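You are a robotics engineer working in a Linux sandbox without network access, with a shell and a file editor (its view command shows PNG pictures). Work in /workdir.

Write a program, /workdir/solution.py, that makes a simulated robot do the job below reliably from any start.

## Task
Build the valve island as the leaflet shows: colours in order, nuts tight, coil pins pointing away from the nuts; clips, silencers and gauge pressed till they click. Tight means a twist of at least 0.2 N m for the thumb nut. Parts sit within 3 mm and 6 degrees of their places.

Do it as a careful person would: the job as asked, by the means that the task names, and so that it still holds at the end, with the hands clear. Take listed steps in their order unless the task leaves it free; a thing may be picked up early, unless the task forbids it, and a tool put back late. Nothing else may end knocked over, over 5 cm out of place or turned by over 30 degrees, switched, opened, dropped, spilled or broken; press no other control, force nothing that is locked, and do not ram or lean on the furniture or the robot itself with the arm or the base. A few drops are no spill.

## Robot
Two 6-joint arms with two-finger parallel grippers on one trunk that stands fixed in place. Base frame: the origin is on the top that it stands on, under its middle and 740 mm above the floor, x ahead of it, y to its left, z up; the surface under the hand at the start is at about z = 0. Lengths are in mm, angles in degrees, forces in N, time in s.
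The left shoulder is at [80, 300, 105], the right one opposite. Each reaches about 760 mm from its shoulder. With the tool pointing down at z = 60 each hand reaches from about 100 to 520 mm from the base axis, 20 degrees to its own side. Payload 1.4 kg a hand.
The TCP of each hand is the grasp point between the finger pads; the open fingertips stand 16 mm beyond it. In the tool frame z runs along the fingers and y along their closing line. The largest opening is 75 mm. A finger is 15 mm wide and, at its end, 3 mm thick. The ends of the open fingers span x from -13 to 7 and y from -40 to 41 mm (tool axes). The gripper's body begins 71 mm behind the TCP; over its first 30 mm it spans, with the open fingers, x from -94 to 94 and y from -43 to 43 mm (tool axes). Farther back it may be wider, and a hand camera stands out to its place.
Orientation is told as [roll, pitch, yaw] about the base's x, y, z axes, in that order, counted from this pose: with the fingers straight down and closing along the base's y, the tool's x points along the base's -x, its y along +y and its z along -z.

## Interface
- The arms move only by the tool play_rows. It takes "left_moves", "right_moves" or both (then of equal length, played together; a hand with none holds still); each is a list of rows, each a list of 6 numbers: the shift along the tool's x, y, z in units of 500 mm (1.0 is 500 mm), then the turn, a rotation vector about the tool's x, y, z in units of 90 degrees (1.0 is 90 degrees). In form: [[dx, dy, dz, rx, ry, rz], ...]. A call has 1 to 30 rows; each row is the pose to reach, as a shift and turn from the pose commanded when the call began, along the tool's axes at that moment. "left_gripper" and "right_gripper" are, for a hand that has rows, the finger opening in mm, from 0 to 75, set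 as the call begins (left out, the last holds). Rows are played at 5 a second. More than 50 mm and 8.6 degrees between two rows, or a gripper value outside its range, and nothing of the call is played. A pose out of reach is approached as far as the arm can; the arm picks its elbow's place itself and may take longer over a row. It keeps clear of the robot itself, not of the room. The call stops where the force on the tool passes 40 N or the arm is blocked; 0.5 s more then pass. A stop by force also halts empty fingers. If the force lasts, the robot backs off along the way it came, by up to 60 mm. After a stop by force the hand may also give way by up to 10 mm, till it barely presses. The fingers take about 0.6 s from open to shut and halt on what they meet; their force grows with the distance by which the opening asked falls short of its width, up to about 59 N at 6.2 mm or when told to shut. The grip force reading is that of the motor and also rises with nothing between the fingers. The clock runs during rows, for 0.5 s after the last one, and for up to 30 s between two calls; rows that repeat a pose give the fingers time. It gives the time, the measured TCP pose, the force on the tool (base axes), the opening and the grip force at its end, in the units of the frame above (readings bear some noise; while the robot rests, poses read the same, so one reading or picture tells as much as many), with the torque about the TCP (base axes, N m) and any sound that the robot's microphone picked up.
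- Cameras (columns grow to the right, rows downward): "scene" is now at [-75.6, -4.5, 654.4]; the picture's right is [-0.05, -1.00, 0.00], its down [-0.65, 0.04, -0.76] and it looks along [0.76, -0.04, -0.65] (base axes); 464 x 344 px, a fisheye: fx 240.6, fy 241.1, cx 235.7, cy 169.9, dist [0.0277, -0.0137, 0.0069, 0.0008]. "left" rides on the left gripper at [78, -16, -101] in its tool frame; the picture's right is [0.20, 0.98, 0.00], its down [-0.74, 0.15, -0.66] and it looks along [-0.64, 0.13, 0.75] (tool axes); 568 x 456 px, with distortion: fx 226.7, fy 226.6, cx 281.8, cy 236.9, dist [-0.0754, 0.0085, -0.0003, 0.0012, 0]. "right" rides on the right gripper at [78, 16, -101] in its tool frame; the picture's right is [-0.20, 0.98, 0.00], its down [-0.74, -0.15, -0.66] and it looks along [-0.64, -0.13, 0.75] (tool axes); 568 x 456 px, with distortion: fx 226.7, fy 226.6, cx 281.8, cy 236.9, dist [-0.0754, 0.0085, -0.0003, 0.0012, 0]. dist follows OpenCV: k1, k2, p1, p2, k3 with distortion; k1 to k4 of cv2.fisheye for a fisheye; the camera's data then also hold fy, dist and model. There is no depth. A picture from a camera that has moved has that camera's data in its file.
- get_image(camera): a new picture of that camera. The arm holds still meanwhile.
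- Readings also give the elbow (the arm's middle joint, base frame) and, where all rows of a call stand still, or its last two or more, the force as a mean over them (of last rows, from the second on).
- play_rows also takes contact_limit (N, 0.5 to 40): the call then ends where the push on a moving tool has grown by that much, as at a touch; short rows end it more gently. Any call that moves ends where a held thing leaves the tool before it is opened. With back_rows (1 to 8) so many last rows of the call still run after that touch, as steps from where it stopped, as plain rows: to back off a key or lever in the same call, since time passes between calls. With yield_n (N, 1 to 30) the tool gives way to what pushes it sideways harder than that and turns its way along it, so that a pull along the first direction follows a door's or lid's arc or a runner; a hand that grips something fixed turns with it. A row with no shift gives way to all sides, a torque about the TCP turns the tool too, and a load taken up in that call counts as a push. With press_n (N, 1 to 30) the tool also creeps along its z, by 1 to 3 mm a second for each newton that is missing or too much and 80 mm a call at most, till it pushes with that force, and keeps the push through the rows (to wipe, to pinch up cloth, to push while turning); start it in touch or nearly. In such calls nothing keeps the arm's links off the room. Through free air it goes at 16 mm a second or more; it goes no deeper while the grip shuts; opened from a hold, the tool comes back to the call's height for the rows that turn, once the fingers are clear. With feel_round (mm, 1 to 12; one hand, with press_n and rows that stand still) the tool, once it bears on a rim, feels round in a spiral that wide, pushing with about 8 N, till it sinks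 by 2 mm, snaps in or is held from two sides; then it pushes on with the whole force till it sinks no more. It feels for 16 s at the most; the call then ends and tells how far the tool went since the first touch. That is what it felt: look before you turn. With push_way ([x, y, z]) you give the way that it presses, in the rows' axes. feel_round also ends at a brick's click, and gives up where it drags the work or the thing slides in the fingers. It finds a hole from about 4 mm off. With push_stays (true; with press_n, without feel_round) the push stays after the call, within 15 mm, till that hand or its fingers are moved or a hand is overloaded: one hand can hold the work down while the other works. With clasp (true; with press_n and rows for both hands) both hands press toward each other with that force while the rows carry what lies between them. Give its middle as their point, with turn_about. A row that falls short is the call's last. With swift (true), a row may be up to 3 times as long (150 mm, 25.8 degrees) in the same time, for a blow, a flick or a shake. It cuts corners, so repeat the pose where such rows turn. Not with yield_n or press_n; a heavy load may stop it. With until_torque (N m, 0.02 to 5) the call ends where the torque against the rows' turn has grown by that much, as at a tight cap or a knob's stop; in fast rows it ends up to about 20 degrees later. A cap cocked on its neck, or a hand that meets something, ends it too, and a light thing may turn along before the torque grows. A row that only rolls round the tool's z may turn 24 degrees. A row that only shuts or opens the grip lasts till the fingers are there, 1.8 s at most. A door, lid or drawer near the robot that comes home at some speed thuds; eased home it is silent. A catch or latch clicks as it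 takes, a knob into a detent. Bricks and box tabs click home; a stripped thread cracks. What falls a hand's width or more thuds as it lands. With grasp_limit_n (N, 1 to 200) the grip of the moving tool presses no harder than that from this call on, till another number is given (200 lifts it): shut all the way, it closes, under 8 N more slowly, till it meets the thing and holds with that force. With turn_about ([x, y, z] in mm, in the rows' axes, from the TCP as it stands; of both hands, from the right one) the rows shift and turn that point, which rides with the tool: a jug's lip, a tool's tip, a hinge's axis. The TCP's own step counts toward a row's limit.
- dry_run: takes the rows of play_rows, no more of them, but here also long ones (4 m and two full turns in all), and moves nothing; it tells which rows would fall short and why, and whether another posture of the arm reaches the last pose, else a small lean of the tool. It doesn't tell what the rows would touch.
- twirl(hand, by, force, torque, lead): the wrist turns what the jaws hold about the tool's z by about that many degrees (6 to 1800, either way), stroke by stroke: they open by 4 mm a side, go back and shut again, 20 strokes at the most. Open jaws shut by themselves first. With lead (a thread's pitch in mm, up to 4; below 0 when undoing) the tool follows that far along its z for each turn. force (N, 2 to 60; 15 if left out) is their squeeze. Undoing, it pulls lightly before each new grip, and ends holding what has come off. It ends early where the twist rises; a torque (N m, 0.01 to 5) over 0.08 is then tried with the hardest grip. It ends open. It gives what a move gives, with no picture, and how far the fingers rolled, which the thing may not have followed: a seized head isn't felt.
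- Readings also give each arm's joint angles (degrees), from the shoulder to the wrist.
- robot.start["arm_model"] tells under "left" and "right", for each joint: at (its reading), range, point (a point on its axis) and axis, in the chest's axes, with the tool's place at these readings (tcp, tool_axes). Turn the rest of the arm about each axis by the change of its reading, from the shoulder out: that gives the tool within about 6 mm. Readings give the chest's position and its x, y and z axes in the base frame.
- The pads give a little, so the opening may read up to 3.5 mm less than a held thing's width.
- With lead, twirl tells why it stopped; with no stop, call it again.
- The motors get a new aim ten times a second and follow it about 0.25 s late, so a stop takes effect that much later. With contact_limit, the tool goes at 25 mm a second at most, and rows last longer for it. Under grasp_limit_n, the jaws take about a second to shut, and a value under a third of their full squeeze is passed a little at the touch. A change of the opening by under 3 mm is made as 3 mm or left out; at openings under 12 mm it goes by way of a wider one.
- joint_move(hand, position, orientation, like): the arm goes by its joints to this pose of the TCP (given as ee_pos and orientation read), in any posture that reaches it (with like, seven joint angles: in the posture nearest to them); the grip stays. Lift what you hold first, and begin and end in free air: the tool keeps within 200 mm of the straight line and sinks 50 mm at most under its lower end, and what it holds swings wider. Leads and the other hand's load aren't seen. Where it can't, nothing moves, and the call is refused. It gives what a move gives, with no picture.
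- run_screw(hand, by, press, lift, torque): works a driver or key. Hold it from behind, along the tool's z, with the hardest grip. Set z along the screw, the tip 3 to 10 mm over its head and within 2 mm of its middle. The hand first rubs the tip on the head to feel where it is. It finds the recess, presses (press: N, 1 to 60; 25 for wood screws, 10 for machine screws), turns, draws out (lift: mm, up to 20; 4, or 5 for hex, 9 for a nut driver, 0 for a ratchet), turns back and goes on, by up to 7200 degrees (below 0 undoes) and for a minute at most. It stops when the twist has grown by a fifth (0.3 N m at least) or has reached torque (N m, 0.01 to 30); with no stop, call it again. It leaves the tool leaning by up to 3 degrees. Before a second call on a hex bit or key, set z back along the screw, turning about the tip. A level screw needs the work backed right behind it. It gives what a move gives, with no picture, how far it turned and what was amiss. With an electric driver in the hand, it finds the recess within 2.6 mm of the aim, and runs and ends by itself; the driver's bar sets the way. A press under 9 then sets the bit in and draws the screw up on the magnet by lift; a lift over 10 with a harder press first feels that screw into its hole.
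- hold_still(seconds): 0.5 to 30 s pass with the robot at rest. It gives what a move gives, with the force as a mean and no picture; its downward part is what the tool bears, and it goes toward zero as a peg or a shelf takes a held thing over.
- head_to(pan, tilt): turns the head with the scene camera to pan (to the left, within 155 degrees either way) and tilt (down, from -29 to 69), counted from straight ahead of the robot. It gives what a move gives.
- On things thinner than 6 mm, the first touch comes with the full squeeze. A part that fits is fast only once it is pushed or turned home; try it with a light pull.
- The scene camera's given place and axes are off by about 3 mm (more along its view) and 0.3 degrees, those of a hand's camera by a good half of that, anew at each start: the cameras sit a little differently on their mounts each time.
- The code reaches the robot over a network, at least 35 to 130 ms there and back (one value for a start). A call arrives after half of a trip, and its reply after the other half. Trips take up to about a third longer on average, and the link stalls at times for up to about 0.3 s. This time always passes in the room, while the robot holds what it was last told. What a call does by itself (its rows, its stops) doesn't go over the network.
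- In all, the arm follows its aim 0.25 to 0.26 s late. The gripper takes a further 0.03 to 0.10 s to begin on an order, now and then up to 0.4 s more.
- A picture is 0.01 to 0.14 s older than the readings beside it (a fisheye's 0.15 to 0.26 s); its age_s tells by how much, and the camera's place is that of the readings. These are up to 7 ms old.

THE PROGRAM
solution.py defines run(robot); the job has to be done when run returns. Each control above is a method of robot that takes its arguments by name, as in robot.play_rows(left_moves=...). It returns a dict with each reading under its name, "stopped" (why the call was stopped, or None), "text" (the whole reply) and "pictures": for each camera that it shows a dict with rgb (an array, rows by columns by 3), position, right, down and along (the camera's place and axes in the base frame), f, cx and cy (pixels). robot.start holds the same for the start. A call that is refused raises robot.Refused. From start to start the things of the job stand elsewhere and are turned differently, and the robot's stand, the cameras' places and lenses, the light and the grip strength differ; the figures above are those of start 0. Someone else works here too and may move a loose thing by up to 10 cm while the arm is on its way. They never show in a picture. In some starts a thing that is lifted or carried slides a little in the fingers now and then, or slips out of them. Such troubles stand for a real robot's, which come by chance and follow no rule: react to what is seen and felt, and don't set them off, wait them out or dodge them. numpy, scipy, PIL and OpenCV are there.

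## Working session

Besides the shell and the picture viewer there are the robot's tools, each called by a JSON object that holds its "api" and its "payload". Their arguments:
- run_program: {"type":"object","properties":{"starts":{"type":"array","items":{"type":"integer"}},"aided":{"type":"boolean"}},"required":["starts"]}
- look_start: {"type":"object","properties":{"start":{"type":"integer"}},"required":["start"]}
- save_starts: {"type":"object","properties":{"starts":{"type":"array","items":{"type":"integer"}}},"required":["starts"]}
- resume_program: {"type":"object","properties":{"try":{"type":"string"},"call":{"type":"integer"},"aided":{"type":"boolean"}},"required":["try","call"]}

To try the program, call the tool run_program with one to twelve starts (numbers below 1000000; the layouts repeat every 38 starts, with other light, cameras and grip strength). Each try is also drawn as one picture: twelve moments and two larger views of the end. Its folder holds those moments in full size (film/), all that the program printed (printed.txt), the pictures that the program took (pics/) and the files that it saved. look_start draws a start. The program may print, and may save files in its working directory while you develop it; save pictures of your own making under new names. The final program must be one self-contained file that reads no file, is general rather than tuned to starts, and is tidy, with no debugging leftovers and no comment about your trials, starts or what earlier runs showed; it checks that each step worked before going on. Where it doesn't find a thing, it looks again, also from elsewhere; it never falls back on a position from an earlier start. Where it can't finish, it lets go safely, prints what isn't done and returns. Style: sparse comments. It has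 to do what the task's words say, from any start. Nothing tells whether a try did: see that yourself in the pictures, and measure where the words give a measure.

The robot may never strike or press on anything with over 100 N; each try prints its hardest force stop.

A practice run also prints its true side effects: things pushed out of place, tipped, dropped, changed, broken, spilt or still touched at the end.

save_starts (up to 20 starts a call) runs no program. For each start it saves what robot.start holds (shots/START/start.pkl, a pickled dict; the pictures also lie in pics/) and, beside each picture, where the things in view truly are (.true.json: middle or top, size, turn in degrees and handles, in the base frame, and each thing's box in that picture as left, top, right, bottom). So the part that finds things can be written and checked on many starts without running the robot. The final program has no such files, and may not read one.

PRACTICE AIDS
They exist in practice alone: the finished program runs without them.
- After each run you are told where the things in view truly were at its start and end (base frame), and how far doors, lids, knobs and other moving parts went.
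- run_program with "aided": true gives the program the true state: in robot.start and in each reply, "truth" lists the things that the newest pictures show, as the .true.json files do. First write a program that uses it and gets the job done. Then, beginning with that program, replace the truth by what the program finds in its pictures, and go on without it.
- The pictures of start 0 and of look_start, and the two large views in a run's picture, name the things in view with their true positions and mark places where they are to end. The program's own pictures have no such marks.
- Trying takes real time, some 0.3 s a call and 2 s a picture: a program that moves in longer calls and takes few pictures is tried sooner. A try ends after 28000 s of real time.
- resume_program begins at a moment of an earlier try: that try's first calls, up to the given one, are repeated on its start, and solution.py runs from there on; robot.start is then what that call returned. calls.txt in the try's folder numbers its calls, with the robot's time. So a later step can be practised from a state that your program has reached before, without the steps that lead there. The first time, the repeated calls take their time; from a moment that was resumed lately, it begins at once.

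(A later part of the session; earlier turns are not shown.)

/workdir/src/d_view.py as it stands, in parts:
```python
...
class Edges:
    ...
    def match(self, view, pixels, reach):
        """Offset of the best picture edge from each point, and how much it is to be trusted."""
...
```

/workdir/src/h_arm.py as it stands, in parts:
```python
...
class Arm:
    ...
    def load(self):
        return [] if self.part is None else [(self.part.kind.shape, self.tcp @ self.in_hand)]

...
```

```bash
cd /workdir && cat runs/011_start0/trace.txt | cut -c1-230
```

```text
108 #33 prepared [348.0 -234.4] 21 weak ['silencer', 'silver valve', 'silencer']
108 #33 == 0 blue valve on station 1
108 #33  +set_aside silver valve
119 #35  inspect right blue valve [150.0 -123.7] ['blue valve r0 0.96']
130 #39  grasp ok right lean -10 w 31.8 32.0 54.0  fit 0.91 [0.2 -0.4 1.5] off [0.2 0.0 -1.1]
131 #40  enter right lean -10 48.0
135 #42   m 0.87 0.87 [-3.9 0.3 57.4] was [-0.9 -0.1 58.6] slid [-0.3 0.2 0.0]
139 #44   m 0.88 0.87 [-2.5 -2.2 45.5] was [-2.0 -1.9 46.3] slid [0.1 -0.0 0.0]
143 #47   m 0.87 0.86 [0.1 -0.4 35.2] was [0.7 -0.0 35.3] slid [-0.1 0.1 -0.1]
148 #49   lowered [0.4 1.1 0.5]
150 #52  on 0.80 [0.0 -0.2 0.2 -0.1 0.2 -0.4]
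150 #52 DONE blue valve on station 1 cpu 78
150 #52 == 1 silver valve on station 2
155 #55  inspect right silver valve [250.9 139.6] ['silver valve r0 0.86']
164 #59  grasp ok right lean -20 w 31.8 32.0 54.0  fit 0.84 [-5.7 1.0 3.5] off [0.9 -0.0 1.0]
166 #60  enter right lean -20 48.0
171 #62   m 0.89 0.78 [-4.2 -0.1 62.9] was [-3.0 -0.7 61.4] slid [0.1 1.1 0.0]
174 #64   m 0.88 0.76 [-2.0 -0.9 45.4] was [-1.7 -0.9 45.9] slid [0.2 -0.2 0.1]
178 #67   m 0.87 0.77 [0.4 -0.0 36.1] was [0.5 0.4 35.4] slid [0.0 0.0 0.0]
183 #69   lowered [0.4 0.4 -0.1]
186 #72  on 0.81 [0.3 0.1 -0.4 0.2 -0.2 0.2]
186 #72 DONE silver valve on station 2 cpu 82
186 #72 == 2 red valve on station 3
191 #75  inspect right red valve [140.4 14.3] ['red valve r0 0.91']
201 #79  grasp ok right lean -10 w 31.8 32.0 54.0  fit 0.87 [-2.9 -0.8 4.3] off [0.5 -0.0 0.0]
202 #80  enter right lean -10 41.0
209 #82   m 0.85 0.89 [-0.8 0.4 62.4] was [-1.4 0.1 61.4] slid [0.8 0.6 1.0]
212 #84   m 0.86 0.90 [-0.4 -0.1 47.7] was [0.2 0.5 47.9] slid [0.0 -0.1 -0.1]
214 #86   m 0.85 0.89 [-0.0 -0.3 33.6] was [-0.1 0.5 32.9] slid [-0.0 0.1 -0.0]
219 #88   lowered [0.3 0.2 -0.2]
221 #91  on 0.79 [0.1 -0.3 0.1 -0.2 0.1 0.0]
221 #91 DONE red valve on station 3 cpu 84
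221 #91 == 3 silver valve on station 4
230 #94  inspect left silver valve [446.0 -33.4] ['silver valve r0 0.92']
239 #97  inspect right silver valve [444.4 -32.7] ['silver valve r0 0.93']
249 #101  grasp ok right lean -20 w 31.8 32.0 54.0  fit 0.85 [-2.6 1.0 -0.1] off [0.2 -0.0 1.3]
250 #102  enter right lean -20 48.0
255 #104   m 0.84 0.76 [-3.5 1.9 62.1] was [-4.2 0.5 60.5] slid [0.9 0.5 0.1]
259 #106   m 0.84 0.78 [-2.5 -0.7 45.6] was [-2.6 -1.2 45.8] slid [0.2 -0.3 -0.0]
263 #109   m 0.82 0.82 [0.5 -0.2 34.3] was [0.5 -0.2 33.8] slid [0.1 -0.2 -0.0]
268 #111   lowered [0.2 -0.0 -0.6]
270 #114  on 0.77 [0.5 0.2 -0.4 0.0 -0.3 0.0]
270 #114 DONE silver valve on station 4 cpu 90
270 #114 == 4 thumb nut on station 1
275 #117  inspect right thumb nut [461.1 -166.6] ['thumb nut r0 0.91']
284 #121  grasp ok right lean 0 w 24.6 26 48  fit 0.90 [2.1 1.1 -0.9] off [0.1 0.0 -0.5]
285 #122  enter right lean 0 42
291 #124   m 0.86 0.89 [0.3 -0.4 31.2] was [0.0 0.4 32.0] slid [0.8 0.3 -0.4]
295 #126   m 0.85 0.87 [0.1 0.4 16.1] was [1.0 0.5 16.7] slid [0.1 -0.3 0.5]
296 #128   m 0.83 0.87 [0.6 -0.0 5.4] was [1.1 0.3 4.9] slid [-0.0 0.0 -0.2]
296 #128   sweep [-84.3 155.7] -0.28
416 #166   rolls 6/4 5/1:0.08 5/-2 4/-1:0.11 5/-2 4/-2:0.12 5/-1 4/1:0.12 5/-1 6/-1:0.10 5/-0 4/-2:0.11 5/-0 4/0:0.07 5/0 5/-1:0.10 6/1 6/1:0.11 5/3 2/2:0.25
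416 #166   tight True 0.11 [(-0.1, 6.6), (0.34, 6.1), (0.39, 5.5), (0.45, 4.4)]
418 #169  on 0.85 [0.5 0.2 -1.2 -0.3 0.8 0.0]
418 #169 DONE thumb nut on station 1 cpu 98
418 #169 == 5 thumb nut on station 2
423 #171  inspect right thumb nut [368.4 100.7] ['thumb nut r0 0.82']
440 #176  grasp ok right lean 0 w 24.6 26 48  fit 0.85 [1.1 2.7 0.7] off [-0.1 0.0 -1.0]
441 #177  enter right lean 0 42
450 #180   m 0.85 0.85 [3.0 -2.5 33.7] was [0.2 -1.2 30.9] slid [1.9 2.0 0.4]
454 #182   m 0.85 0.87 [0.9 0.5 18.8] was [0.5 1.1 18.6] slid [0.1 -0.1 0.0]
460 #186   m 0.84 0.87 [0.9 0.1 5.0] was [1.1 0.6 4.3] slid [0.3 -0.3 -0.1]
460 #186   sweep [-96.0 144.0] -0.03
579 #225   rolls 4/-1 5/-0:0.10 4/-1 4/-1:0.07 4/1 4/-1:0.11 4/-1 4/0:0.11 3/-1 6/-2:0.06 4/-2 5/-2:0.10 5/-1 4/0:0.08 5/-3 4/-2:0.10 4/-2 5/-1:0.09 5/-1 3/0:0.30
579 #225   tight True 0.10 [(-0.12, -4.9), (0.32, -5.4), (0.37, -5.9), (0.4, -6.8), (0.4, -7.8), (0.47, -8.8)]
581 #228  on 0.84 [0.2 0.1 -0.5 -0.1 -0.0 0.0]
581 #228 DONE thumb nut on station 2 cpu 105
581 #228 == 6 thumb nut on station 3
588 #231  inspect left thumb nut [453.4 153.9] ['thumb nut r0 0.85']
597 #235  grasp ok left lean -10 w 24.6 26 48  fit 0.83 [3.7 -0.8 -3.0] off [0.7 0.0 -1.5]
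612 #242  laid [125.0 25.0] 0
622 #245  inspect right thumb nut [125.0 25.0] ['thumb nut r0 0.92']
633 #249  grasp ok right lean 0 w 24.6 26 48  fit 0.81 [-1.0 0.2 3.2] off [-1.2 0.0 -1.9]
635 #250  enter right lean 0 42
641 #252   m 0.85 0.83 [0.5 -0.7 38.4] was [1.7 -0.3 34.1] slid [-2.0 3.3 0.3]
644 #254   m 0.85 0.86 [0.3 -0.5 18.8] was [0.0 0.2 17.7] slid [-0.4 0.5 0.7]
646 #256   m 0.85 0.88 [0.4 -0.1 5.4] was [0.7 0.3 4.7] slid [0.1 -0.1 -0.2]
646 #256   sweep [-103.9 136.1] 0.06
758 #295   rolls 3/-2 4/-4:0.11 3/-0 4/-2:0.09 3/-1 4/-1:0.11 3/-0 4/-2:0.08 4/-1 4/-1:0.13 2/-0 4/-1:0.05 1/-1 4/-2:0.09 3/0 4/-1:0.08 2/-0 5/-1:0.13 2/-2 4/0:0.16
758 #295   tight True 0.10 [(-0.12, -13.4), (0.31, -14.2), (0.31, -15.2), (0.31, -16.2), (0.37, -17.2), (0.31, -18.4), (0.37, -19.4), (0.38, -20.3), (0.37, -21.4), (0.41, -22.4), (0.4, -23.3), (0.47, -24.4)]
760 #298  on 0.80 [0.1 0.1 0.2 -0.4 -0.5 -0.0]
760 #298 DONE thumb nut on station 3 cpu 115
760 #298 == 7 thumb nut on station 4
766 #301  inspect left thumb nut [339.3 165.4] ['thumb nut r0 0.87']
775 #305  grasp ok left lean -10 w 24.6 26 48  fit 0.84 [2.7 -0.8 -2.7] off [-0.2 0.0 -0.7]
789 #312  laid [125.0 25.0] 0
799 #315  inspect right thumb nut [125.0 25.0] ['thumb nut r0 0.92']
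811 #319  grasp ok right lean 0 w 24.6 26 48  fit 0.83 [-1.2 0.2 2.9] off [-0.0 0.0 -1.2]
812 #320  enter right lean 0 42
818 #322   m 0.81 0.86 [-0.3 0.2 37.6] was [0.3 -0.2 32.6] slid [-1.7 3.7 0.6]
821 #324   m 0.81 0.85 [0.1 -0.3 17.8] was [0.1 0.4 17.2] slid [-0.1 0.1 -0.0]
823 #326   m 0.81 0.88 [0.2 -0.0 5.6] was [0.4 0.1 4.1] slid [0.0 0.1 -0.6]
823 #326   sweep [-116.2 123.8] -0.20
924 #355   > stopped in row 15 (right hand): the held thing left the tool; the commanded pose is now the measured one
924 #355 TROUBLE stopped in row 15 (right hand): the held thing left the tool; the commanded pose is now the measured one heed<play<roll
927 #357  +recover 
930 #359  +relocate 
932 #362  +look_on thumb nut
939 #364  on 0.83 [0.1 0.0 0.2 0.2 0.6 -0.0]
939 #364  +take_again thumb nut
949 #370  grasp ok right lean 0 w 24.6 26 48  fit 0.87 [0.7 0.4 0.1] off [1.2 -0.0 -0.4]
949 #371   m 0.81 0.81 [0.0 0.2 -0.2] was [1.5 0.4 0.2] slid [-1.5 -1.2 -0.4]
949 #371   sweep [-116.1 123.9] -0.11
967 #383   rolls 4/0 2/-2:0.30
967 #383   tight True 0.20 [(-0.11, -25.0), (0.31, -25.6), (0.39, -26.0), (0.43, -26.9), (0.46, -27.7), (0.5, -28.9), (0.51, -29.9), (0.52, -30.9), (0.53, -31.9)]
970 #386  on 0.82 [-0.1 0.4 0.8 -0.4 -0.5 -0.0]
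970 #386 DONE thumb nut on station 4 cpu 131
970 #386 == 8 black coil on station 1
975 #388  inspect right black coil [215.4 -200.4] ['black coil r0 0.84']
985 #392  grasp ok right lean -10 w 27.6 28.0 50.0  fit 0.85 [-0.0 -0.9 0.1] off [-1.0 0.0 -1.7]
986 #393  enter right lean -10 44.0
991 #395   m 0.84 0.76 [-1.8 0.2 57.0] was [-0.5 0.5 56.6] slid [0.1 0.3 0.2]
994 #397   m 0.82 0.77 [-1.1 -0.8 39.4] was [-0.5 -0.3 39.6] slid [-0.1 0.1 0.0]
999 #400   m 0.82 0.76 [-0.2 -0.2 29.7] was [0.1 1.2 30.3] slid [0.0 -0.0 -0.1]
1003 #402   lowered [0.3 -0.0 -0.6]
1006 #405  on 0.81 [-0.2 -0.4 -0.0 -0.1 -0.4 0.1]
1006 #405 DONE black coil on station 1 cpu 138
1006 #405 == 9 green coil on station 2
1010 #407  inspect right green coil [255.4 -462.7] ['green coil r0 0.79']
1022 #411  grasp ok right lean -10 w 27.6 28.0 50.0  fit 0.85 [-0.0 -1.0 -0.3] off [-0.2 0.0 -1.6]
1038 #419  laid [231.1 -3.5] 0
1046 #422  inspect right green coil [225.0 0.0] ['green coil r0 0.73']
1056 #426  grasp ok right lean -10 w 27.6 28.0 50.0  fit 0.84 [0.9 0.2 2.8] off [-0.4 -0.0 0.9]
1057 #427  enter right lean -10 44.0
1065 #430   m 0.83 0.86 [-2.5 -0.5 56.1] was [-2.1 -0.8 54.9] slid [0.5 0.1 0.9]
1069 #432   m 0.82 0.82 [1.0 -0.9 42.1] was [1.2 0.4 41.7] slid [-0.1 0.1 -0.4]
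1076 #436   m 0.81 0.83 [-0.4 0.2 28.0] was [-0.1 0.5 27.4] slid [0.1 -0.0 0.3]
1081 #438   lowered [-0.3 0.2 -0.6]
1084 #441  on 0.81 [-0.5 0.2 0.5 -0.1 -0.4 -0.1]
1084 #441 DONE green coil on station 2 cpu 147
1084 #441 == 10 green coil on station 3
1088 #443  inspect right green coil [173.1 -327.6] ['green coil r0 0.76']
1103 #450  grasp FAIL right lean 10 w 66.6 44.2 66.2  fit 0.88 [-0.7 1.3 -0.6] off 
1104 #452  inspect right green coil [174.6 -326.7] ['green coil r0 0.76']
1121 #459  grasp FAIL right lean 15 w 66.6 44.2 66.2  fit 0.83 [0.9 0.2 -0.1] off 
1123 #461  inspect right green coil [173.6 -324.8] ['green coil r0 0.84']
1139 #468  grasp FAIL right lean 10 w 66.6 44.2 66.2  fit 0.87 [-0.8 -0.1 0.1] off 
1141 #470  inspect right green coil [174.1 -325.4] ['green coil r0 0.74']
1157 #476  grasp ok right lean 10 w 43.8 44.2 66.2  fit 0.87 [0.4 1.0 0.2] off [-0.0 3.2 -2.0]
1174 #484  laid [246.5 -518.9] 0
1179 #487  inspect right green coil [250.0 -525.0] ['green coil r0 0.80']
1193 #493  grasp ok right lean -10 w 27.6 28.0 50.0  fit 0.83 [-1.1 0.3 -0.3] off [2.5 0.0 -2.4]
1194 #494  enter right lean -10 44.0
1200 #496   m 0.81 0.82 [3.7 5.3 65.8] was [4.4 4.8 64.1] slid [0.4 0.3 0.5]
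1204 #498   m 0.80 0.81 [3.0 2.8 46.8] was [3.7 2.7 46.1] slid [-0.1 0.1 -0.0]
1211 #501   feel 3 [4.5 0.1 39.0]
1216 #502   felt [3.3 0.9 41.4]
1216 #503   m 0.82 0.82 [3.0 1.6 42.8] was [3.3 0.9 41.4] slid [0.0 -0.1 0.0]
1218 #505   m 0.80 0.86 [6.9 5.9 61.8] was [7.0 7.1 60.9] slid [0.0 -0.1 0.1]
1222 #507   m 0.81 0.80 [2.8 4.2 45.9] was [3.5 4.4 46.1] slid [-0.0 -0.0 -0.1]
1229 #510   feel 3 [4.2 0.9 38.5]
1234 #511   felt [0.4 -0.1 40.2]
1234 #512   m 0.82 0.79 [-0.3 1.1 41.6] was [0.4 -0.1 40.2] slid [-0.0 0.0 0.1]
1236 #514   m 0.81 0.83 [3.7 5.9 60.7] was [4.4 7.0 60.1] slid [0.1 -0.1 -0.0]
1240 #516   m 0.81 0.80 [3.6 5.4 47.4] was [4.3 4.7 47.5] slid [-0.0 0.1 0.0]
1247 #519   feel 3 [4.8 1.4 39.0]
1252 #520   felt [0.8 -1.6 39.8]
1252 #521   m 0.81 0.79 [0.4 -0.8 40.8] was [0.8 -1.6 39.8] slid [-0.0 0.0 -0.0]
1254 #523   m 0.82 0.82 [4.5 2.2 59.9] was [5.3 3.3 59.2] slid [-0.0 -0.0 0.0]
1258 #525   m 0.80 0.80 [4.5 6.1 49.6] was [5.4 5.8 50.2] slid [0.0 -0.1 -0.1]
1265 #528   feel 3 [2.0 0.1 36.9]
1270 #529   felt [4.6 -0.7 40.8]
1270 #530   m 0.82 0.81 [4.2 0.0 41.9] was [4.6 -0.7 40.8] slid [-0.0 0.0 0.0]
1272 #531 TROUBLE the green coil on station 3 does not go in enter
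1272 #531  +recover 
1274 #533  +put_away right
1287 #539  laid [126.3 -21.0] 0
1292 #540  +relocate 
1294 #543  +look_on green coil
1302 #545  on 0.82 None
1308 #547  on 0.80 None
1314 #549  inspect right green coil [127.7 -14.2] ['green coil r0 0.73']
1330 #555  grasp ok right lean -10 w 27.6 28.0 50.0  fit 0.84 [-3.5 1.9 3.2] off [-2.4 0.0 -2.1]
1332 #556  enter right lean -10 44.0
1337 #558   m 0.81 0.86 [4.5 5.1 67.0] was [4.6 4.9 65.5] slid [0.2 0.6 1.1]
1341 #560   m 0.81 0.83 [4.1 3.0 47.4] was [4.3 3.2 47.1] slid [-0.0 0.0 -0.1]
1349 #563   feel 3 [1.8 0.6 36.6]
1354 #564   felt [2.5 -0.6 38.2]
1354 #565   m 0.81 0.84 [2.7 0.1 40.2] was [2.5 -0.6 38.2] slid [0.0 -0.0 0.0]
1356 #567   m 0.81 0.84 [7.1 3.7 60.2] was [7.5 4.7 59.3] slid [-0.1 0.1 0.0]
1359 #569   m 0.81 0.84 [3.2 4.8 46.3] was [4.0 4.8 46.7] slid [-0.0 0.0 -0.0]
1366 #572   feel 3 [3.9 2.2 39.1]
1371 #573   felt [3.4 -0.8 39.2]
1371 #574   m 0.82 0.83 [3.1 0.3 40.5] was [3.4 -0.8 39.2] slid [0.0 -0.0 0.0]
1373 #576   m 0.81 0.85 [8.5 3.8 59.7] was [9.1 5.0 59.1] slid [-0.0 0.0 0.0]
1377 #578   m 0.81 0.84 [2.5 5.0 47.0] was [3.4 4.5 46.9] slid [-0.0 0.0 -0.0]
1384 #581   feel 3 [1.3 -0.1 36.2]
1389 #582   felt [5.5 -0.3 40.6]
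1389 #583   m 0.82 0.82 [5.2 0.2 41.7] was [5.5 -0.3 40.6] slid [0.0 -0.0 -0.0]
1391 #585   m 0.80 0.87 [9.8 3.3 61.2] was [11.0 4.3 60.4] slid [-0.0 0.1 0.1]
1395 #587   m 0.81 0.81 [2.7 5.3 47.2] was [3.4 4.8 47.7] slid [0.0 -0.1 -0.1]
1402 #590   feel 3 [2.1 0.6 36.9]
1407 #591   felt [4.5 -1.0 39.7]
1407 #592   m 0.82 0.82 [3.8 -0.1 40.9] was [4.5 -1.0 39.7] slid [0.0 0.0 0.1]
1409 #593 TROUBLE the green coil on station 3 does not go in enter
1409 #593  +recover 
1411 #595  +put_away right
1424 #601  laid [124.7 -25.6] 0
1429 #602  +relocate 
1431 #605  +look_on green coil
1439 #607  on 0.82 None
1445 #609  on 0.79 None
1452 #611  inspect right green coil [126.4 -19.0] ['green coil r0 0.72']
1468 #617  grasp ok right lean -10 w 27.6 28.0 50.0  fit 0.83 [-3.9 1.7 3.3] off [-1.8 0.0 -2.1]
1470 #618  enter right lean -10 44.0
1475 #620   m 0.81 0.85 [4.6 4.3 66.4] was [4.1 4.4 65.2] slid [0.6 0.5 1.1]
1479 #622   m 0.81 0.85 [3.6 3.3 47.3] was [4.1 3.0 47.0] slid [0.0 -0.1 -0.1]
1486 #626   m 0.83 0.83 [0.7 -0.1 34.6] was [1.1 0.1 34.3] slid [0.0 0.0 0.0]
1491 #628   lowered [0.2 -0.0 1.2]
1494 #631  on 0.80 [0.2 -0.3 0.2 -0.1 -0.0 0.2]
1494 #631 DONE green coil on station 3 cpu 213
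1494 #631 == 11 black coil on station 4
1499 #633  inspect right black coil [258.0 -623.8] ['black coil r0 0.80']
1514 #639  grasp ok right lean -10 w 27.6 28.0 50.0  fit 0.83 [-1.2 -0.9 1.4] off [0.4 0.0 -1.6]
1531 #647  laid [218.9 -553.5] 0
1539 #650  inspect right black coil [225.0 -550.0] ['black coil r0 0.80']
1553 #656  grasp ok right lean -10 w 27.6 28.0 50.0  fit 0.85 [1.2 -1.8 1.6] off [-0.7 0.0 -2.3]
1554 #657  enter right lean -10 44.0
1559 #659   m 0.78 0.79 [5.5 5.7 65.7] was [4.5 4.8 64.9] slid [1.8 -0.4 -0.9]
1563 #661   m 0.78 0.77 [2.7 3.5 49.0] was [2.9 3.1 48.2] slid [-0.0 0.1 -0.0]
1570 #664   feel 3 [0.7 -0.0 35.9]
1575 #665   felt [2.9 -0.9 38.8]
1575 #666   m 0.77 0.76 [2.8 0.2 39.4] was [2.9 -0.9 38.8] slid [0.1 -0.1 -0.1]
1577 #668   m 0.78 0.76 [6.5 3.5 60.7] was [7.6 4.2 60.0] slid [-0.0 0.1 0.1]
1581 #670   m 0.79 0.75 [2.1 5.0 47.2] was [2.9 4.2 47.7] slid [-0.0 0.0 0.0]
1588 #673   feel 3 [0.8 -0.1 35.4]
1593 #674   felt [0.2 -1.4 37.3]
1593 #675   m 0.78 0.77 [0.3 -0.7 38.1] was [0.2 -1.4 37.3] slid [0.0 -0.0 -0.0]
1595 #677   m 0.77 0.78 [3.8 2.6 61.2] was [4.3 3.0 60.2] slid [0.1 -0.1 -0.1]
1599 #679   m 0.78 0.76 [3.5 5.3 48.7] was [4.2 4.7 48.9] slid [-0.1 0.1 0.0]
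1606 #683   m 0.77 0.77 [0.7 -0.0 32.7] was [1.1 -0.7 32.9] slid [0.0 -0.0 0.1]
1611 #685   lowered [-0.0 -0.0 2.3]
1614 #688  on 0.77 [0.0 -0.0 -0.0 -0.2 -0.1 -0.1]
1614 #688 DONE black coil on station 4 cpu 225
1614 #688 == 12 clip on station 1
1618 #690  inspect right clip [333.8 -476.0] ['clip r0 0.87']
1637 #696  grasp ok right lean -10 w 18.6 20 42  fit 0.90 [-1.0 2.3 -0.9] off [0.4 0.0 -1.6]
1638 #697  enter right lean -10 36
1644 #699   m 0.82 0.92 [3.9 4.4 31.8] was [3.7 4.6 32.2] slid [0.9 0.1 0.6]
1648 #701   m 0.81 0.92 [5.4 3.2 19.3] was [5.5 3.6 19.6] slid [0.1 -0.2 0.3]
1655 #704   feel 3 [3.7 3.1 9.2]
1660 #705   felt [4.5 -0.1 8.2]
1660 #706   m 0.81 0.95 [3.4 0.5 7.6] was [4.5 -0.1 8.2] slid [0.4 -0.5 -0.4]
1662 #708   m 0.82 0.94 [8.4 3.4 28.7] was [8.9 5.1 28.1] slid [-0.2 0.2 0.1]
1666 #710   m 0.81 0.89 [1.1 4.0 12.2] was [2.0 4.2 13.4] slid [0.3 -0.5 -0.1]
1673 #713   feel 3 [3.6 0.4 6.4]
1678 #714   felt [5.2 0.6 7.1]
1678 #715   m 0.80 0.89 [4.0 1.4 8.0] was [5.2 0.6 7.1] slid [-0.3 0.3 0.7]
1681 #717   m 0.82 0.95 [9.1 4.3 27.6] was [9.7 6.0 27.3] slid [0.0 0.0 -0.4]
1685 #719   m 0.81 0.88 [3.1 4.5 13.8] was [3.8 4.8 15.1] slid [0.1 -0.2 0.3]
1692 #722   feel 3 [4.7 2.9 8.3]
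1697 #723   felt [3.7 -0.5 8.8]
1697 #724   m 0.81 0.96 [2.5 0.2 8.7] was [3.7 -0.5 8.8] slid [0.1 -0.2 -0.3]
1699 #726   m 0.82 0.95 [7.5 3.1 28.4] was [8.1 4.8 28.1] slid [-0.1 0.2 -0.0]
1703 #728   m 0.81 0.84 [1.9 3.6 14.2] was [2.9 3.9 14.9] slid [-0.2 0.2 0.4]
1710 #731   feel 3 [2.2 2.3 7.0]
1715 #732   felt [5.9 2.4 7.9]
1715 #733   m 0.80 0.89 [4.9 2.7 7.7] was [5.9 2.4 7.9] slid [0.3 -0.4 -0.2]
1717 #734 TROUBLE the clip on station 1 does not go in enter
1717 #734  +recover 
1720 #736  +put_away right
1733 #742  laid [126.4 -21.0] 0
1738 #743  +relocate 
1740 #746  +look_on clip
1750 #748  on 0.82 None
1754 #750  on 0.78 None
1761 #752  inspect right clip [258.2 -401.4] ['clip r0 0.88']
1778 #758  grasp ok right lean -10 w 18.6 20 42  fit 0.94 [-0.8 1.5 -0.7] off [1.1 0.0 -1.6]
1779 #759  enter right lean -10 36
1784 #761   m 0.82 0.91 [2.8 3.2 30.5] was [3.1 4.2 30.8] slid [0.6 0.2 0.3]
1788 #763   m 0.81 0.93 [5.3 3.6 18.7] was [5.6 3.7 19.0] slid [0.2 -0.2 0.1]
1795 #766   feel 3 [5.4 2.5 9.0]
1801 #767   felt [4.4 0.5 8.3]
1801 #768   m 0.81 0.96 [3.7 0.7 7.6] was [4.4 0.5 8.3] slid [0.5 -0.6 -0.3]
1803 #770   m 0.82 0.95 [9.1 3.6 27.9] was [9.6 5.7 27.4] slid [-0.1 0.2 0.1]
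1807 #772   m 0.81 0.96 [3.0 5.5 15.4] was [4.0 5.5 16.2] slid [0.1 -0.2 0.2]
1814 #775   feel 3 [4.6 3.2 8.3]
1819 #776   felt [6.6 2.2 11.1]
1819 #777   m 0.81 0.97 [5.8 2.4 11.7] was [6.6 2.2 11.1] slid [0.0 -0.1 0.0]
1821 #779   m 0.82 0.95 [10.7 5.8 28.3] was [11.4 7.8 28.2] slid [-0.1 0.1 -0.1]
1825 #781   m 0.81 0.96 [4.2 5.5 16.2] was [5.1 5.8 17.3] slid [0.1 -0.2 -0.0]
1832 #784   feel 3 [5.5 3.9 8.6]
1837 #785   felt [5.9 0.6 8.4]
1837 #786   m 0.80 0.86 [4.7 0.7 8.2] was [5.9 0.6 8.4] slid [-0.3 0.3 0.6]
1839 #788   m 0.82 0.95 [12.0 5.0 29.0] was [12.9 6.8 28.6] slid [0.1 -0.1 -0.6]
1843 #790   m 0.81 0.92 [4.0 5.2 15.4] was [5.1 5.6 16.3] slid [0.0 -0.0 0.2]
1850 #793   feel 3 [5.0 3.3 8.5]
1855 #794   felt [6.5 1.2 10.6]
1855 #795   m 0.81 0.96 [5.1 1.4 11.3] was [6.5 1.2 10.6] slid [-0.2 0.2 0.4]
1857 #796 TROUBLE the clip on station 1 does not go in enter
1857 #796  +recover 
1860 #798  +put_away right
1872 #804  laid [252.8 -46.9] 0
1877 #805  +relocate 
1879 #808  +look_on clip
1889 #810  on 0.83 None
1893 #812  on 0.77 None
1898 #814  inspect right clip [126.3 -21.1] ['clip r0 0.82']
1914 #820  grasp ok right lean -10 w 18.9 20 42  fit 0.84 [-5.1 1.8 2.5] off [-1.9 0.0 -2.3]
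1915 #821  enter right lean -10 36
1921 #823   m 0.83 0.92 [2.6 3.6 33.9] was [4.1 4.6 31.3] slid [-0.2 3.4 1.9]
1925 #825   m 0.82 0.90 [4.7 2.8 17.1] was [4.7 3.5 17.2] slid [0.0 -0.1 0.6]
1932 #828   feel 3 [3.9 3.5 9.3]
1937 #829   felt [8.0 -0.1 10.4]
1937 #830   m 0.81 0.96 [7.3 0.2 10.5] was [8.0 -0.1 10.4] slid [0.3 -0.5 -0.3]
1939 #832   m 0.82 0.94 [13.6 3.8 29.2] was [14.1 6.1 28.6] slid [-0.2 0.4 0.2]
1943 #834   m 0.81 0.94 [3.0 5.7 12.0] was [3.8 5.8 13.3] slid [0.2 -0.3 0.2]
1950 #837   feel 3 [5.2 3.4 8.4]
1955 #838   felt [8.7 2.7 11.8]
1955 #839   m 0.81 0.90 [7.7 2.9 12.3] was [8.7 2.7 11.8] slid [0.0 -0.0 0.1]
1957 #841   m 0.82 0.95 [14.1 6.6 31.3] was [14.6 8.5 30.8] slid [-0.1 0.2 -0.1]
1961 #843   m 0.81 0.94 [3.5 5.4 14.8] was [4.3 5.4 15.9] slid [0.2 -0.4 0.0]
1968 #846   feel 3 [5.5 3.1 8.5]
1973 #847   felt [4.7 -0.6 7.5]
1973 #848   m 0.82 0.93 [3.6 -0.3 7.5] was [4.7 -0.6 7.5] slid [-0.1 0.1 0.4]
1976 #850   m 0.82 0.95 [8.4 2.5 28.3] was [9.0 4.4 27.6] slid [-0.3 0.4 -0.1]
1979 #852   m 0.81 0.95 [3.8 5.0 16.0] was [5.0 4.8 17.1] slid [0.2 -0.3 0.0]
1987 #855   feel 3 [5.6 3.8 8.5]
1992 #856   felt [6.8 3.2 10.9]
1992 #857   m 0.81 0.95 [5.9 3.6 11.6] was [6.8 3.2 10.9] slid [-0.1 0.1 0.3]
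1994 #858 TROUBLE the clip on station 1 does not go in enter
1994 #858  +recover 
1996 #860  +put_away right
2009 #866  laid [125.0 -26.3] 0
2014 #867  +relocate 
2016 #870  +look_on clip
2026 #872  on 0.83 None
2030 #874  on 0.77 None
2034 #876  inspect right clip [259.0 -41.1] ['clip r0 0.88']
2049 #882  grasp ok right lean -10 w 18.9 20 42  fit 0.93 [-2.4 1.1 0.8] off [-3.2 0.0 -2.2]
2051 #883  enter right lean -10 36
2056 #885   m 0.82 0.95 [5.2 4.0 34.5] was [5.8 4.8 32.8] slid [0.2 2.3 1.4]
2060 #887   m 0.82 0.86 [4.1 3.2 15.0] was [4.1 3.7 16.1] slid [0.4 -0.6 -0.2]
2067 #890   feel 3 [5.3 3.4 8.5]
2072 #891   felt [4.9 -0.1 8.4]
2072 #892   m 0.80 0.93 [4.0 0.2 8.9] was [4.9 -0.1 8.4] slid [-0.2 0.3 0.5]
2074 #894   m 0.82 0.94 [9.0 2.8 28.2] was [9.3 5.0 28.1] slid [0.0 -0.1 0.1]
2078 #896   m 0.81 0.94 [2.4 5.1 15.5] was [3.6 5.2 16.3] slid [0.2 -0.3 -0.2]
2085 #899   feel 3 [4.6 3.6 8.7]
2090 #900   felt [6.5 2.9 10.2]
2090 #901   m 0.81 0.93 [5.7 2.7 10.2] was [6.5 2.9 10.2] slid [0.1 -0.2 0.2]
2092 #903   m 0.81 0.93 [11.8 6.2 29.3] was [12.4 8.1 29.0] slid [-0.3 0.4 0.2]
2096 #905   m 0.81 0.93 [1.2 4.7 12.6] was [2.7 5.1 13.4] slid [-0.1 0.1 -0.2]
2103 #908   feel 3 [5.4 2.6 8.7]
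2109 #909   felt [4.2 -0.0 7.1]
2109 #910   m 0.80 0.95 [4.5 0.9 7.9] was [4.2 -0.0 7.1] slid [0.2 -0.4 0.4]
2111 #912   m 0.82 0.95 [9.8 3.9 29.1] was [9.6 5.6 28.2] slid [-0.0 0.0 -0.1]
2115 #914   m 0.81 0.93 [2.6 4.4 13.9] was [3.8 4.6 14.7] slid [-0.1 0.2 -0.1]
2122 #917   feel 3 [4.8 3.5 8.7]
2127 #918   felt [8.9 2.2 11.9]
2127 #919   m 0.82 0.93 [9.8 3.5 13.7] was [8.9 2.2 11.9] slid [0.2 -0.2 0.2]
2128 #920 TROUBLE the clip on station 1 does not go in enter
2128 #920  +recover 
2131 #922  +put_away right
2143 #928  laid [250.1 -50.4] 0
2148 #929  +relocate 
2150 #932  +look_on clip
2159 #934  on 0.83 None
2163 #936  on 0.78 None
2168 #938  inspect right clip [127.8 -24.2] ['clip r0 0.84']
2181 #943  grasp ok right lean -10 w 18.9 20 42  fit 0.88 [-4.1 0.7 2.9] off [-0.9 0.0 -2.5]
2183 #944  enter right lean -10 36
2188 #946   m 0.82 0.91 [3.1 3.3 32.3] was [4.4 4.7 30.8] slid [-0.5 2.4 1.5]
2192 #948   m 0.82 0.92 [4.8 3.5 17.2] was [5.4 3.4 17.2] slid [-0.0 -0.0 0.4]
2199 #951   feel 3 [4.7 3.7 8.8]
2204 #952   felt [8.0 3.0 12.2]
2204 #953   m 0.81 0.92 [7.3 3.4 12.4] was [8.0 3.0 12.2] slid [0.1 -0.1 0.1]
2206 #955   m 0.82 0.96 [14.3 7.2 29.5] was [14.4 9.1 29.3] slid [0.0 -0.0 -0.1]
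2210 #957   m 0.81 0.95 [2.3 5.0 13.6] was [3.6 5.2 14.3] slid [-0.0 0.1 0.2]
2217 #960   feel 3 [4.3 2.9 8.5]
2222 #961   felt [6.7 2.9 9.9]
2222 #962   m 0.81 0.91 [6.4 3.3 10.8] was [6.7 2.9 9.9] slid [0.1 -0.1 -0.0]
2224 #964   m 0.82 0.96 [12.4 6.6 27.8] was [13.0 8.5 27.5] slid [-0.2 0.2 0.2]
2228 #966   m 0.81 0.95 [3.3 5.0 14.2] was [4.1 5.1 15.0] slid [0.0 0.0 0.1]
2235 #969   feel 3 [5.0 3.1 8.4]
2240 #970   felt [5.1 -0.3 7.4]
2240 #971   m 0.81 0.96 [3.9 -0.1 7.5] was [5.1 -0.3 7.4] slid [0.1 -0.0 -0.2]
2242 #973   m 0.81 0.96 [8.6 2.5 28.0] was [8.7 4.1 27.4] slid [-0.1 0.1 -0.0]
2246 #975   m 0.81 0.95 [2.6 3.9 13.7] was [3.9 4.5 14.2] slid [-0.0 0.1 -0.0]
2253 #978   feel 3 [4.5 3.0 8.5]
2258 #979   felt [5.4 1.4 8.3]
2258 #980   m 0.81 0.96 [4.5 2.0 8.6] was [5.4 1.4 8.3] slid [-0.0 0.0 0.4]
2260 #981 TROUBLE the clip on station 1 does not go in enter
2260 #981  +recover 
2262 #983  +put_away right
2276 #989  laid [125.1 -25.9] 0
2281 #990  +relocate 
2283 #993  +look_on clip
2293 #995  on 0.83 None
2296 #997  on 0.78 None
2301 #999  inspect right clip [254.1 -48.5] ['clip r0 0.86']
2316 #1005  grasp ok right lean -10 w 18.6 20 42  fit 0.91 [-2.3 0.3 0.8] off [-3.4 0.0 -2.7]
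2317 #1006  enter right lean -10 36
2322 #1008   m 0.82 0.93 [4.6 2.3 35.2] was [5.3 3.5 33.5] slid [0.1 2.4 1.3]
2326 #1010   m 0.81 0.92 [4.5 3.6 18.2] was [5.1 3.8 18.3] slid [0.0 -0.0 0.4]
2333 #1013   feel 3 [5.2 2.8 9.1]
2338 #1014   felt [7.2 1.2 10.9]
2338 #1015   m 0.81 0.88 [6.5 1.6 10.7] was [7.2 1.2 10.9] slid [0.2 -0.4 -0.2]
2340 #1017   m 0.81 0.93 [12.5 4.5 28.7] was [13.0 6.4 28.2] slid [-0.1 0.1 0.2]
2344 #1019   m 0.81 0.87 [3.4 5.8 16.0] was [4.5 5.9 16.6] slid [-0.0 -0.0 0.1]
2351 #1022   feel 3 [5.2 4.0 9.0]
2356 #1023   felt [6.8 1.3 9.8]
2356 #1024   m 0.81 0.93 [6.1 1.4 9.7] was [6.8 1.3 9.8] slid [0.3 -0.3 -0.4]
2358 #1026   m 0.81 0.94 [11.9 4.7 28.2] was [12.3 6.5 27.9] slid [-0.0 0.1 0.3]
2362 #1028   m 0.81 0.91 [3.4 6.1 17.3] was [4.7 6.3 17.8] slid [-0.2 0.4 0.1]
2369 #1031   feel 3 [5.6 3.7 8.7]
2374 #1032   felt [4.8 0.0 8.3]
2374 #1033   m 0.80 0.97 [3.8 0.3 8.1] was [4.8 0.0 8.3] slid [0.1 -0.1 -0.2]
2377 #1035   m 0.81 0.97 [9.2 3.4 28.7] was [9.3 5.1 28.0] slid [0.0 -0.1 0.0]
2380 #1037   m 0.81 0.90 [4.1 5.7 15.2] was [5.4 5.5 15.8] slid [0.0 -0.0 -0.1]
2388 #1040   feel 3 [3.9 2.6 8.7]
2393 #1041   felt [8.7 4.2 12.8]
2393 #1042   m 0.81 0.92 [8.3 4.6 13.3] was [8.7 4.2 12.8] slid [0.1 -0.1 0.5]
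2394 #1043 TROUBLE the clip on station 1 does not go in enter
2394 #1043  +recover 
2397 #1045  +put_away right
2409 #1051  laid [249.7 -50.9] 0
2414 #1052  +relocate 
2416 #1055  +look_on clip
2424 #1057  on 0.83 None
2428 #1059  on 0.78 None
2433 #1061  inspect right clip [127.8 -24.4] ['clip r0 0.84']
2448 #1067  grasp ok right lean -10 w 18.9 20 42  fit 0.86 [-4.0 0.8 2.5] off [-2.1 0.0 -2.9]
2449 #1068  enter right lean -10 36
2455 #1070   m 0.83 0.93 [2.1 3.2 32.3] was [3.5 4.1 29.4] slid [-0.7 3.4 1.8]
2459 #1072   m 0.82 0.91 [4.0 2.1 16.0] was [4.2 3.0 15.8] slid [-0.2 0.4 0.9]
2466 #1075   feel 3 [5.4 3.2 9.3]
2471 #1076   felt [8.3 0.5 12.6]
2471 #1077   m 0.81 0.89 [7.5 1.4 12.6] was [8.3 0.5 12.6] slid [0.2 -0.3 -0.0]
2473 #1079   m 0.82 0.96 [13.8 4.6 28.6] was [13.7 6.6 28.8] slid [0.3 -0.4 -0.2]
2477 #1081   m 0.81 0.93 [2.8 6.0 14.0] was [3.9 5.8 14.7] slid [0.1 -0.1 -0.1]
2484 #1085   m 0.81 0.94 [1.4 -0.0 3.6] was [2.1 0.7 4.5] slid [-0.0 0.1 0.3]
2489 #1088   > heard: snap
2490 #1089   pressed True [1.1 0.9 -0.7] [0, 8, 13, -4]
2493 #1092  on 0.82 [0.4 0.0 -0.5 -0.0 -0.5 0.0]
2493 #1092 DONE clip on station 1 cpu 379
2493 #1092 == 13 clip on station 2
2497 #1094  inspect right clip [254.4 -47.5] ['clip r0 0.89']
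2512 #1101  grasp FAIL right lean -10 w 41.7 20 42  fit 0.95 [-2.4 -1.0 1.0] off 
2519 #1104  inspect right clip [533.2 -589.2] ['clip r0 0.84']
2534 #1109  grasp ok right lean -25 w 18.9 20 42  fit 0.91 [-0.0 -2.2 -1.8] off [1.7 0.0 -1.6]
2535 #1110  enter right lean -25 36
2536 #1112 CRASH Traceback (most recent call last):
  File "solution.py", line 2258, in run
    try: _run(_REC)
         ~~~~^^^^^^
  File "solution.py", line 2167, in run
    builder.mount(left[0])
    ~~~~~~~~~~~~~^^^^^^^^^
  File "solution.py", line 2204, in g
    try: r = f(s, *a, **k)
             ~^^^^^^^^^^^^
  File "solution.py", line 2144, in mount
    self.fit(seat, self.look_on(seat) if attempt else None)
    ~~~~~~~~^^^^^^^^^^^^^^^^^^^^^^^^^^^^^^^^^^^^^^^^^^^^^^^
  File "solution.py", line 2204, in g
    try: r = f(s, *a, **k)
             ~^^^^^^^^^^^^
  File "solution.py", line 2087, in fit
    fitting.enter()
    ~~~~~~~~~~~~~^^
  File "solution.py", line 2204, in g
    try: r = f(s, *a, **k)
             ~^^^^^^^^^^^^
  File "solution.py", line 1915, in enter
    self.measure()
    ~~~~~~~~~~~~^^
  File "solution.py", line 2204, in g
    try: r = f(s, *a, **k)
             ~^^^^^^^^^^^^
  File "solution.py", line 1889, in measure
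    self.world.follow_island(view)
    ~~~~~~~~~~~~~~~~~~~~~~~~^^^^^^
  File "solution.py", line 1258, in follow_island
    if not self.sight_island(view):
           ~~~~~~~~~~~~~~~~~^^^^^^
  File "solution.py", line 1251, in sight_island
    return self.sight(view, self.island, self.place, np.r_[view.states, PLACE], others)
           ~~~~~~~~~~^^^^^^^^^^^^^^^^^^^^^^^^^^^^^^^^^^^^^^^^^^^^^^^^^^^^^^^^^^^^^^^^^^
  File "solution.py", line 1234, in sight
    weights = np.linalg.inv(A @ before @ A.T)
    ainv = _umath_linalg.inv(a, signature=signature)
    raise LinAlgError("Singular matrix")
numpy.linalg.LinAlgError: Singular matrix
```

```bash
cd /workdir && cat dev.py | head -60; cat an25.py; python - <<'EOF'
import pickle,collections,re
for st in (0,1,4,7):
    log,notes=pickle.load(open(f'runs/011_start{st}/log.pkl','rb'))
    c=collections.OrderedDict()
    for i,(n,k,o) in enumerate(log):
        for l in o.get('text','').splitlines():
            if re.match(r'(time|left_|right_|chest|head pan|played|Picture|picture)',l): continue
            key=re.sub(r'-?[\d.]+','N',l)[:160]
            c.setdefault(key,[]).append(i)
    print(st)
    for k,v in c.items(): print('  ',len(v),v[:8],k)
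EOF
```

```text
import glob, sys
from tools import *
for f in sorted(glob.glob('/workdir/src/[a-y]_*.py')): exec(compile(open(f).read(),f,'exec'))
np.set_printoptions(precision=2,suppress=True,linewidth=200)
def draw(view,items,k=3,margin=15,flip=True,crop=True,rgb=None):
    """items: (shape,pose,others) or Fit"""
    im=up(np.clip(view.rgb if rgb is None else rgb,0,255).astype(np.uint8),k); allp=[]
    for it in items:
        if isinstance(it,Fit):
            if not hasattr(it,'edges'): continue
            px=view.pixels(apply(it.pose,it.edges.points)); g=it.good
        else:
            e=Edges(view,*it); px=e.pixels; g=np.ones(len(px))*.7
        allp.append(px)
        for p,q in zip(px,g): cv2.circle(im,tuple(np.rint(((p+.5)*k-.5)*4).astype(int)),4,(0,255,255) if q>.5 else (255,0,255),-1,cv2.LINE_AA,2)
    if crop and allp and len(np.concatenate(allp)):
        p=np.concatenate(allp); a=np.maximum(p.min(0)-margin,0)*k; b=(p.max(0)+margin)*k
        im=im[int(a[1]):int(b[1]),int(a[0]):int(b[0])]
    return np.ascontiguousarray(im[::-1,::-1] if flip and not view.fisheye else im)
def bundle(make,par,views,poses,spread,fixed=(),reaches=(6,5,4,3,3,2,2,2),others=None,sig=3.):
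    """fit shape parameters and one pose per view"""
    names=[k for k in par if k not in fixed]; par=dict(par); p0=dict(par); poses=list(poses); guess=list(poses); n=len(names)
    for reach in reaches:
        sh=make(par); shs=[make({**par,k:par[k]+1e-3}) for k in names]
        rows=[]
        for i,v in enumerate(views):
            ot=others[i] if others else ()
            poses[i]=Fit(v,sh,guess[i],spread,ot,(reach,),start=poses[i]).pose
            e=Edges(v,sh,poses[i],ot); off,tr=e.match(v,e.pixels,reach); eye=apply(inv(poses[i]),v.pose[:3,3])
            J=np.zeros((len(off),n+6*len(views)))
            for j,s in enumerate(shs):
                pts=s.outline(eye)[0]
                if len(pts)==len(sh.outline(eye)[0]): J[:,j]=((v.pixels(apply(poses[i],pts[e.ids]))-e.pixels)*e.normals).sum(1)*1e3
            for j,d in enumerate(np.eye(6)): J[:,n+6*i+j]=((v.pixels(apply(nudge(poses[i],.01*d),e.points))-e.pixels)*e.normals).sum(1)*100
            rows.append((J,off,tr*e.weight))
        J,off,w0=[np.concatenate(x) for x in zip(*rows)]
        J[np.abs(J).max(1)>60]=0
        pr=np.r_[np.full(n,1/sig**2),np.tile(1/np.array(spread,float)**2,len(views))]
        dr=np.r_[[par[k]-p0[k] for k in names],np.concatenate([gap(g,p) for g,p in zip(guess,poses)])]
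        st=np.zeros(J.shape[1])
        for width in np.linspace(reach,max(reach/3,.7),6):
            w=w0/(1+((off-J@st)/width)**2)**2/.25
            H=J.T@(w[:,None]*J)+np.diag(pr); st=np.linalg.solve(H,J.T@(w*off)-pr*dr)
        for j,k in enumerate(names): par[k]+=st[j]
        poses=[nudge(p,st[n+6*i:n+6*i+6]) for i,p in enumerate(poses)]
    sd=np.sqrt(np.diag(np.linalg.inv(H)))
    print('  '.join(f'{k}={par[k]:.2f}({sd[j]:.2f})' for j,k in enumerate(names)),'| med',np.median(np.abs(off-J@st)[w0>.3]).round(2))
    return par,poses
def gba(items,par,sig,reaches=(6,5,4,3,3,2,2,2),show=True):
    """items: list of (view, fn(par)->(shape,pose), names of parameters that matter, keep(points)->mask)"""
    names=list(par); par=dict(par); p0=dict(par)
    for reach in reaches:
        rows=[]
        for v,fn,use,keep in items:
            sh,T=fn(par); e=Edges(v,sh,T); off,tr=e.match(v,e.pixels,reach); J=np.zeros((len(off),len(names)))
            n0=len(sh.outline(np.ones(3))[0])
            for k in use:
                s2,T2=fn({**par,k:par[k]+1e-3}); pts=s2.outline(apply(inv(T2),v.pose[:3,3]))[0]
                if len(pts)==n0: J[:,names.index(k)]=((v.pixels(apply(T2,pts[e.ids]))-e.pixels)*e.normals).sum(1)*1e3
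            rows.append((J,off,tr*e.weight*(keep(e) if keep else 1)))
from dev import *
import sys
def commands(log):
    """yield (i, side, list of commanded q per row, reading q, reply, args)"""
    aim={'left':None,'right':None}; foot={'left':np.array([60,300,105.]),'right':np.array([60,-300,105.])}
    for i,(name,a,o) in enumerate(log):
        if 'refused' in o: continue
        if name=='joint_move': aim[a['hand']]=None if o['stopped'] else pose_from(a['position'],a['orientation'])
        elif name=='twirl': aim[a['hand']]=None
        elif name=='play_rows':
            for h in aim:
                if h+'_moves' in a:
                    if o['stopped'] or a.get('press_n'): aim[h]=None
                    if aim[h] is None: continue
                    Ts=[aim[h]]+[nudge(aim[h],np.array(r)*ROW_UNITS) for r in a[h+'_moves']]; aim[h]=Ts[-1]
                    yield i,h,solve_joints(foot[h],np.array(Ts)),solve_joints(foot[h],pose_from(o[h+'_ee_pos'],o[h+'_orientation'])),o,a
def is_shake(c): return len(c)>=10 and np.abs(np.abs(c[-1]-c[-2])-.75*FRICTION).max()<.05 and np.abs(np.abs(c[-1]-c[-8])-1.5*FRICTION).max()<.05
if __name__=='__main__':
  S=[];M=[]
  for r,run in enumerate(sys.argv[1:]):
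    log,notes=getlog(run)
    for i,h,c,q,o,a in commands(log):
        k=2*r+(h=='right')
        if is_shake(c): S.append(np.r_[k,q-c[-1],weight_torques(q),q,o[h+'_width']])
        elif len(c)>4 and np.abs(c[-1]-c[-2]).max()>.02 and not a.get('until_torque'):
            M.append(np.r_[k,q-c[-1],weight_torques(q),q,np.sign(c[-1]-c[-3])*(np.abs(c[-1]-c[-4])>1.5)])
  S=np.array(S);M=np.array(M); print(len(S),len(M))
  ims=[]
  for j in range(6):
    x=lambda A: A[:,7+j-1] if 1<=j<=3 else A[:,10+j]
    ims.append(plot([(x(S[S[:,0]==k]),np.clip(S[S[:,0]==k,1+j],-3,3)) for k in np.unique(S[:,0])],420,260,'shaken J%d'%(j+1)))
  for j in range(6):
    x=lambda A: A[:,7+j-1] if 1<=j<=3 else A[:,10+j]
    A=M[M[:,16+j]!=0]
    ims.append(plot([(x(A[A[:,0]==k]),np.clip(A[A[:,0]==k,1+j],-4,4)) for k in np.unique(A[:,0])],420,260,'moved J%d'%(j+1)))
  save('a',grid(ims,3))
0
   292 [3, 6, 13, 16, 18, 20, 22, 24] taken
   30 [8, 17, 19, 21, 23, 25, 93, 95] left joints allow a turn about the tool's z of: [N, N]
   761 [10, 26, 28, 30, 32, 34, 36, 38] right joints allow a turn about the tool's z of: [N, N]
   1 [355] stopped in row N (right hand): the held thing left the tool; the commanded pose is now the measured one
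   2 [444, 467] right hand out of reach, approached as far as the arm can: row N (row N: the arm would meet the robot's body; short by N mm and N degrees)
   1 [1088] heard: snap
   1 [1111] right hand out of reach, approached as far as the arm can: row N (row N: the arm can't take that pose from this posture; short by N mm and N degrees)
1
   119 [3, 6, 13, 16, 18, 20, 22, 24] taken
   178 [8, 17, 19, 21, 23, 25, 35, 37] left joints allow a turn about the tool's z of: [N, N]
   87 [10, 26, 28, 30, 32, 34, 88, 90] right joints allow a turn about the tool's z of: [N, N]
   28 [112, 114, 115, 116, 121, 123, 124, 125] left hand out of reach, approached as far as the arm can: row N (row N: the arm would meet the robot's body; short by N mm and N degrees)
   74 [117, 118, 126, 127, 136, 145, 155, 157] left hand out of reach, approached as far as the arm can: row N (row N: joint N at its end (N is at the shoulder); short by N mm and N degrees)
4
   90 [3, 6, 13, 16, 18, 20, 22, 24] taken
   214 [8, 17, 19, 21, 23, 25, 35, 37] left joints allow a turn about the tool's z of: [N, N]
   6 [10, 26, 28, 30, 32, 34] right joints allow a turn about the tool's z of: [N, N]
7
   162 [3, 6, 13, 16, 18, 20, 22, 24] taken
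   453 [8, 17, 19, 21, 23, 25, 35, 37] left joints allow a turn about the tool's z of: [N, N]
   34 [10, 26, 28, 30, 32, 34, 78, 80] right joints allow a turn about the tool's z of: [N, N]
   1 [139] heard: thud
   3 [139, 159, 210] stopped in row N (left hand): the held thing left the tool; the commanded pose is now the measured one
   9 [413, 417, 419, 421, 423, 425, 428, 429] left hand out of reach, approached as far as the arm can: row N (row N: joint N at its end (N is at the shoulder); short by N mm and N degrees)
   200 [446, 447, 448, 449, 450, 451, 453, 455] stops so far: N, the hardest at N N
   1 [446] stopped in row N (left hand): the force on the tool passed its limit at N N (the readings are from after the stop); the commanded pose is now the measured one
```

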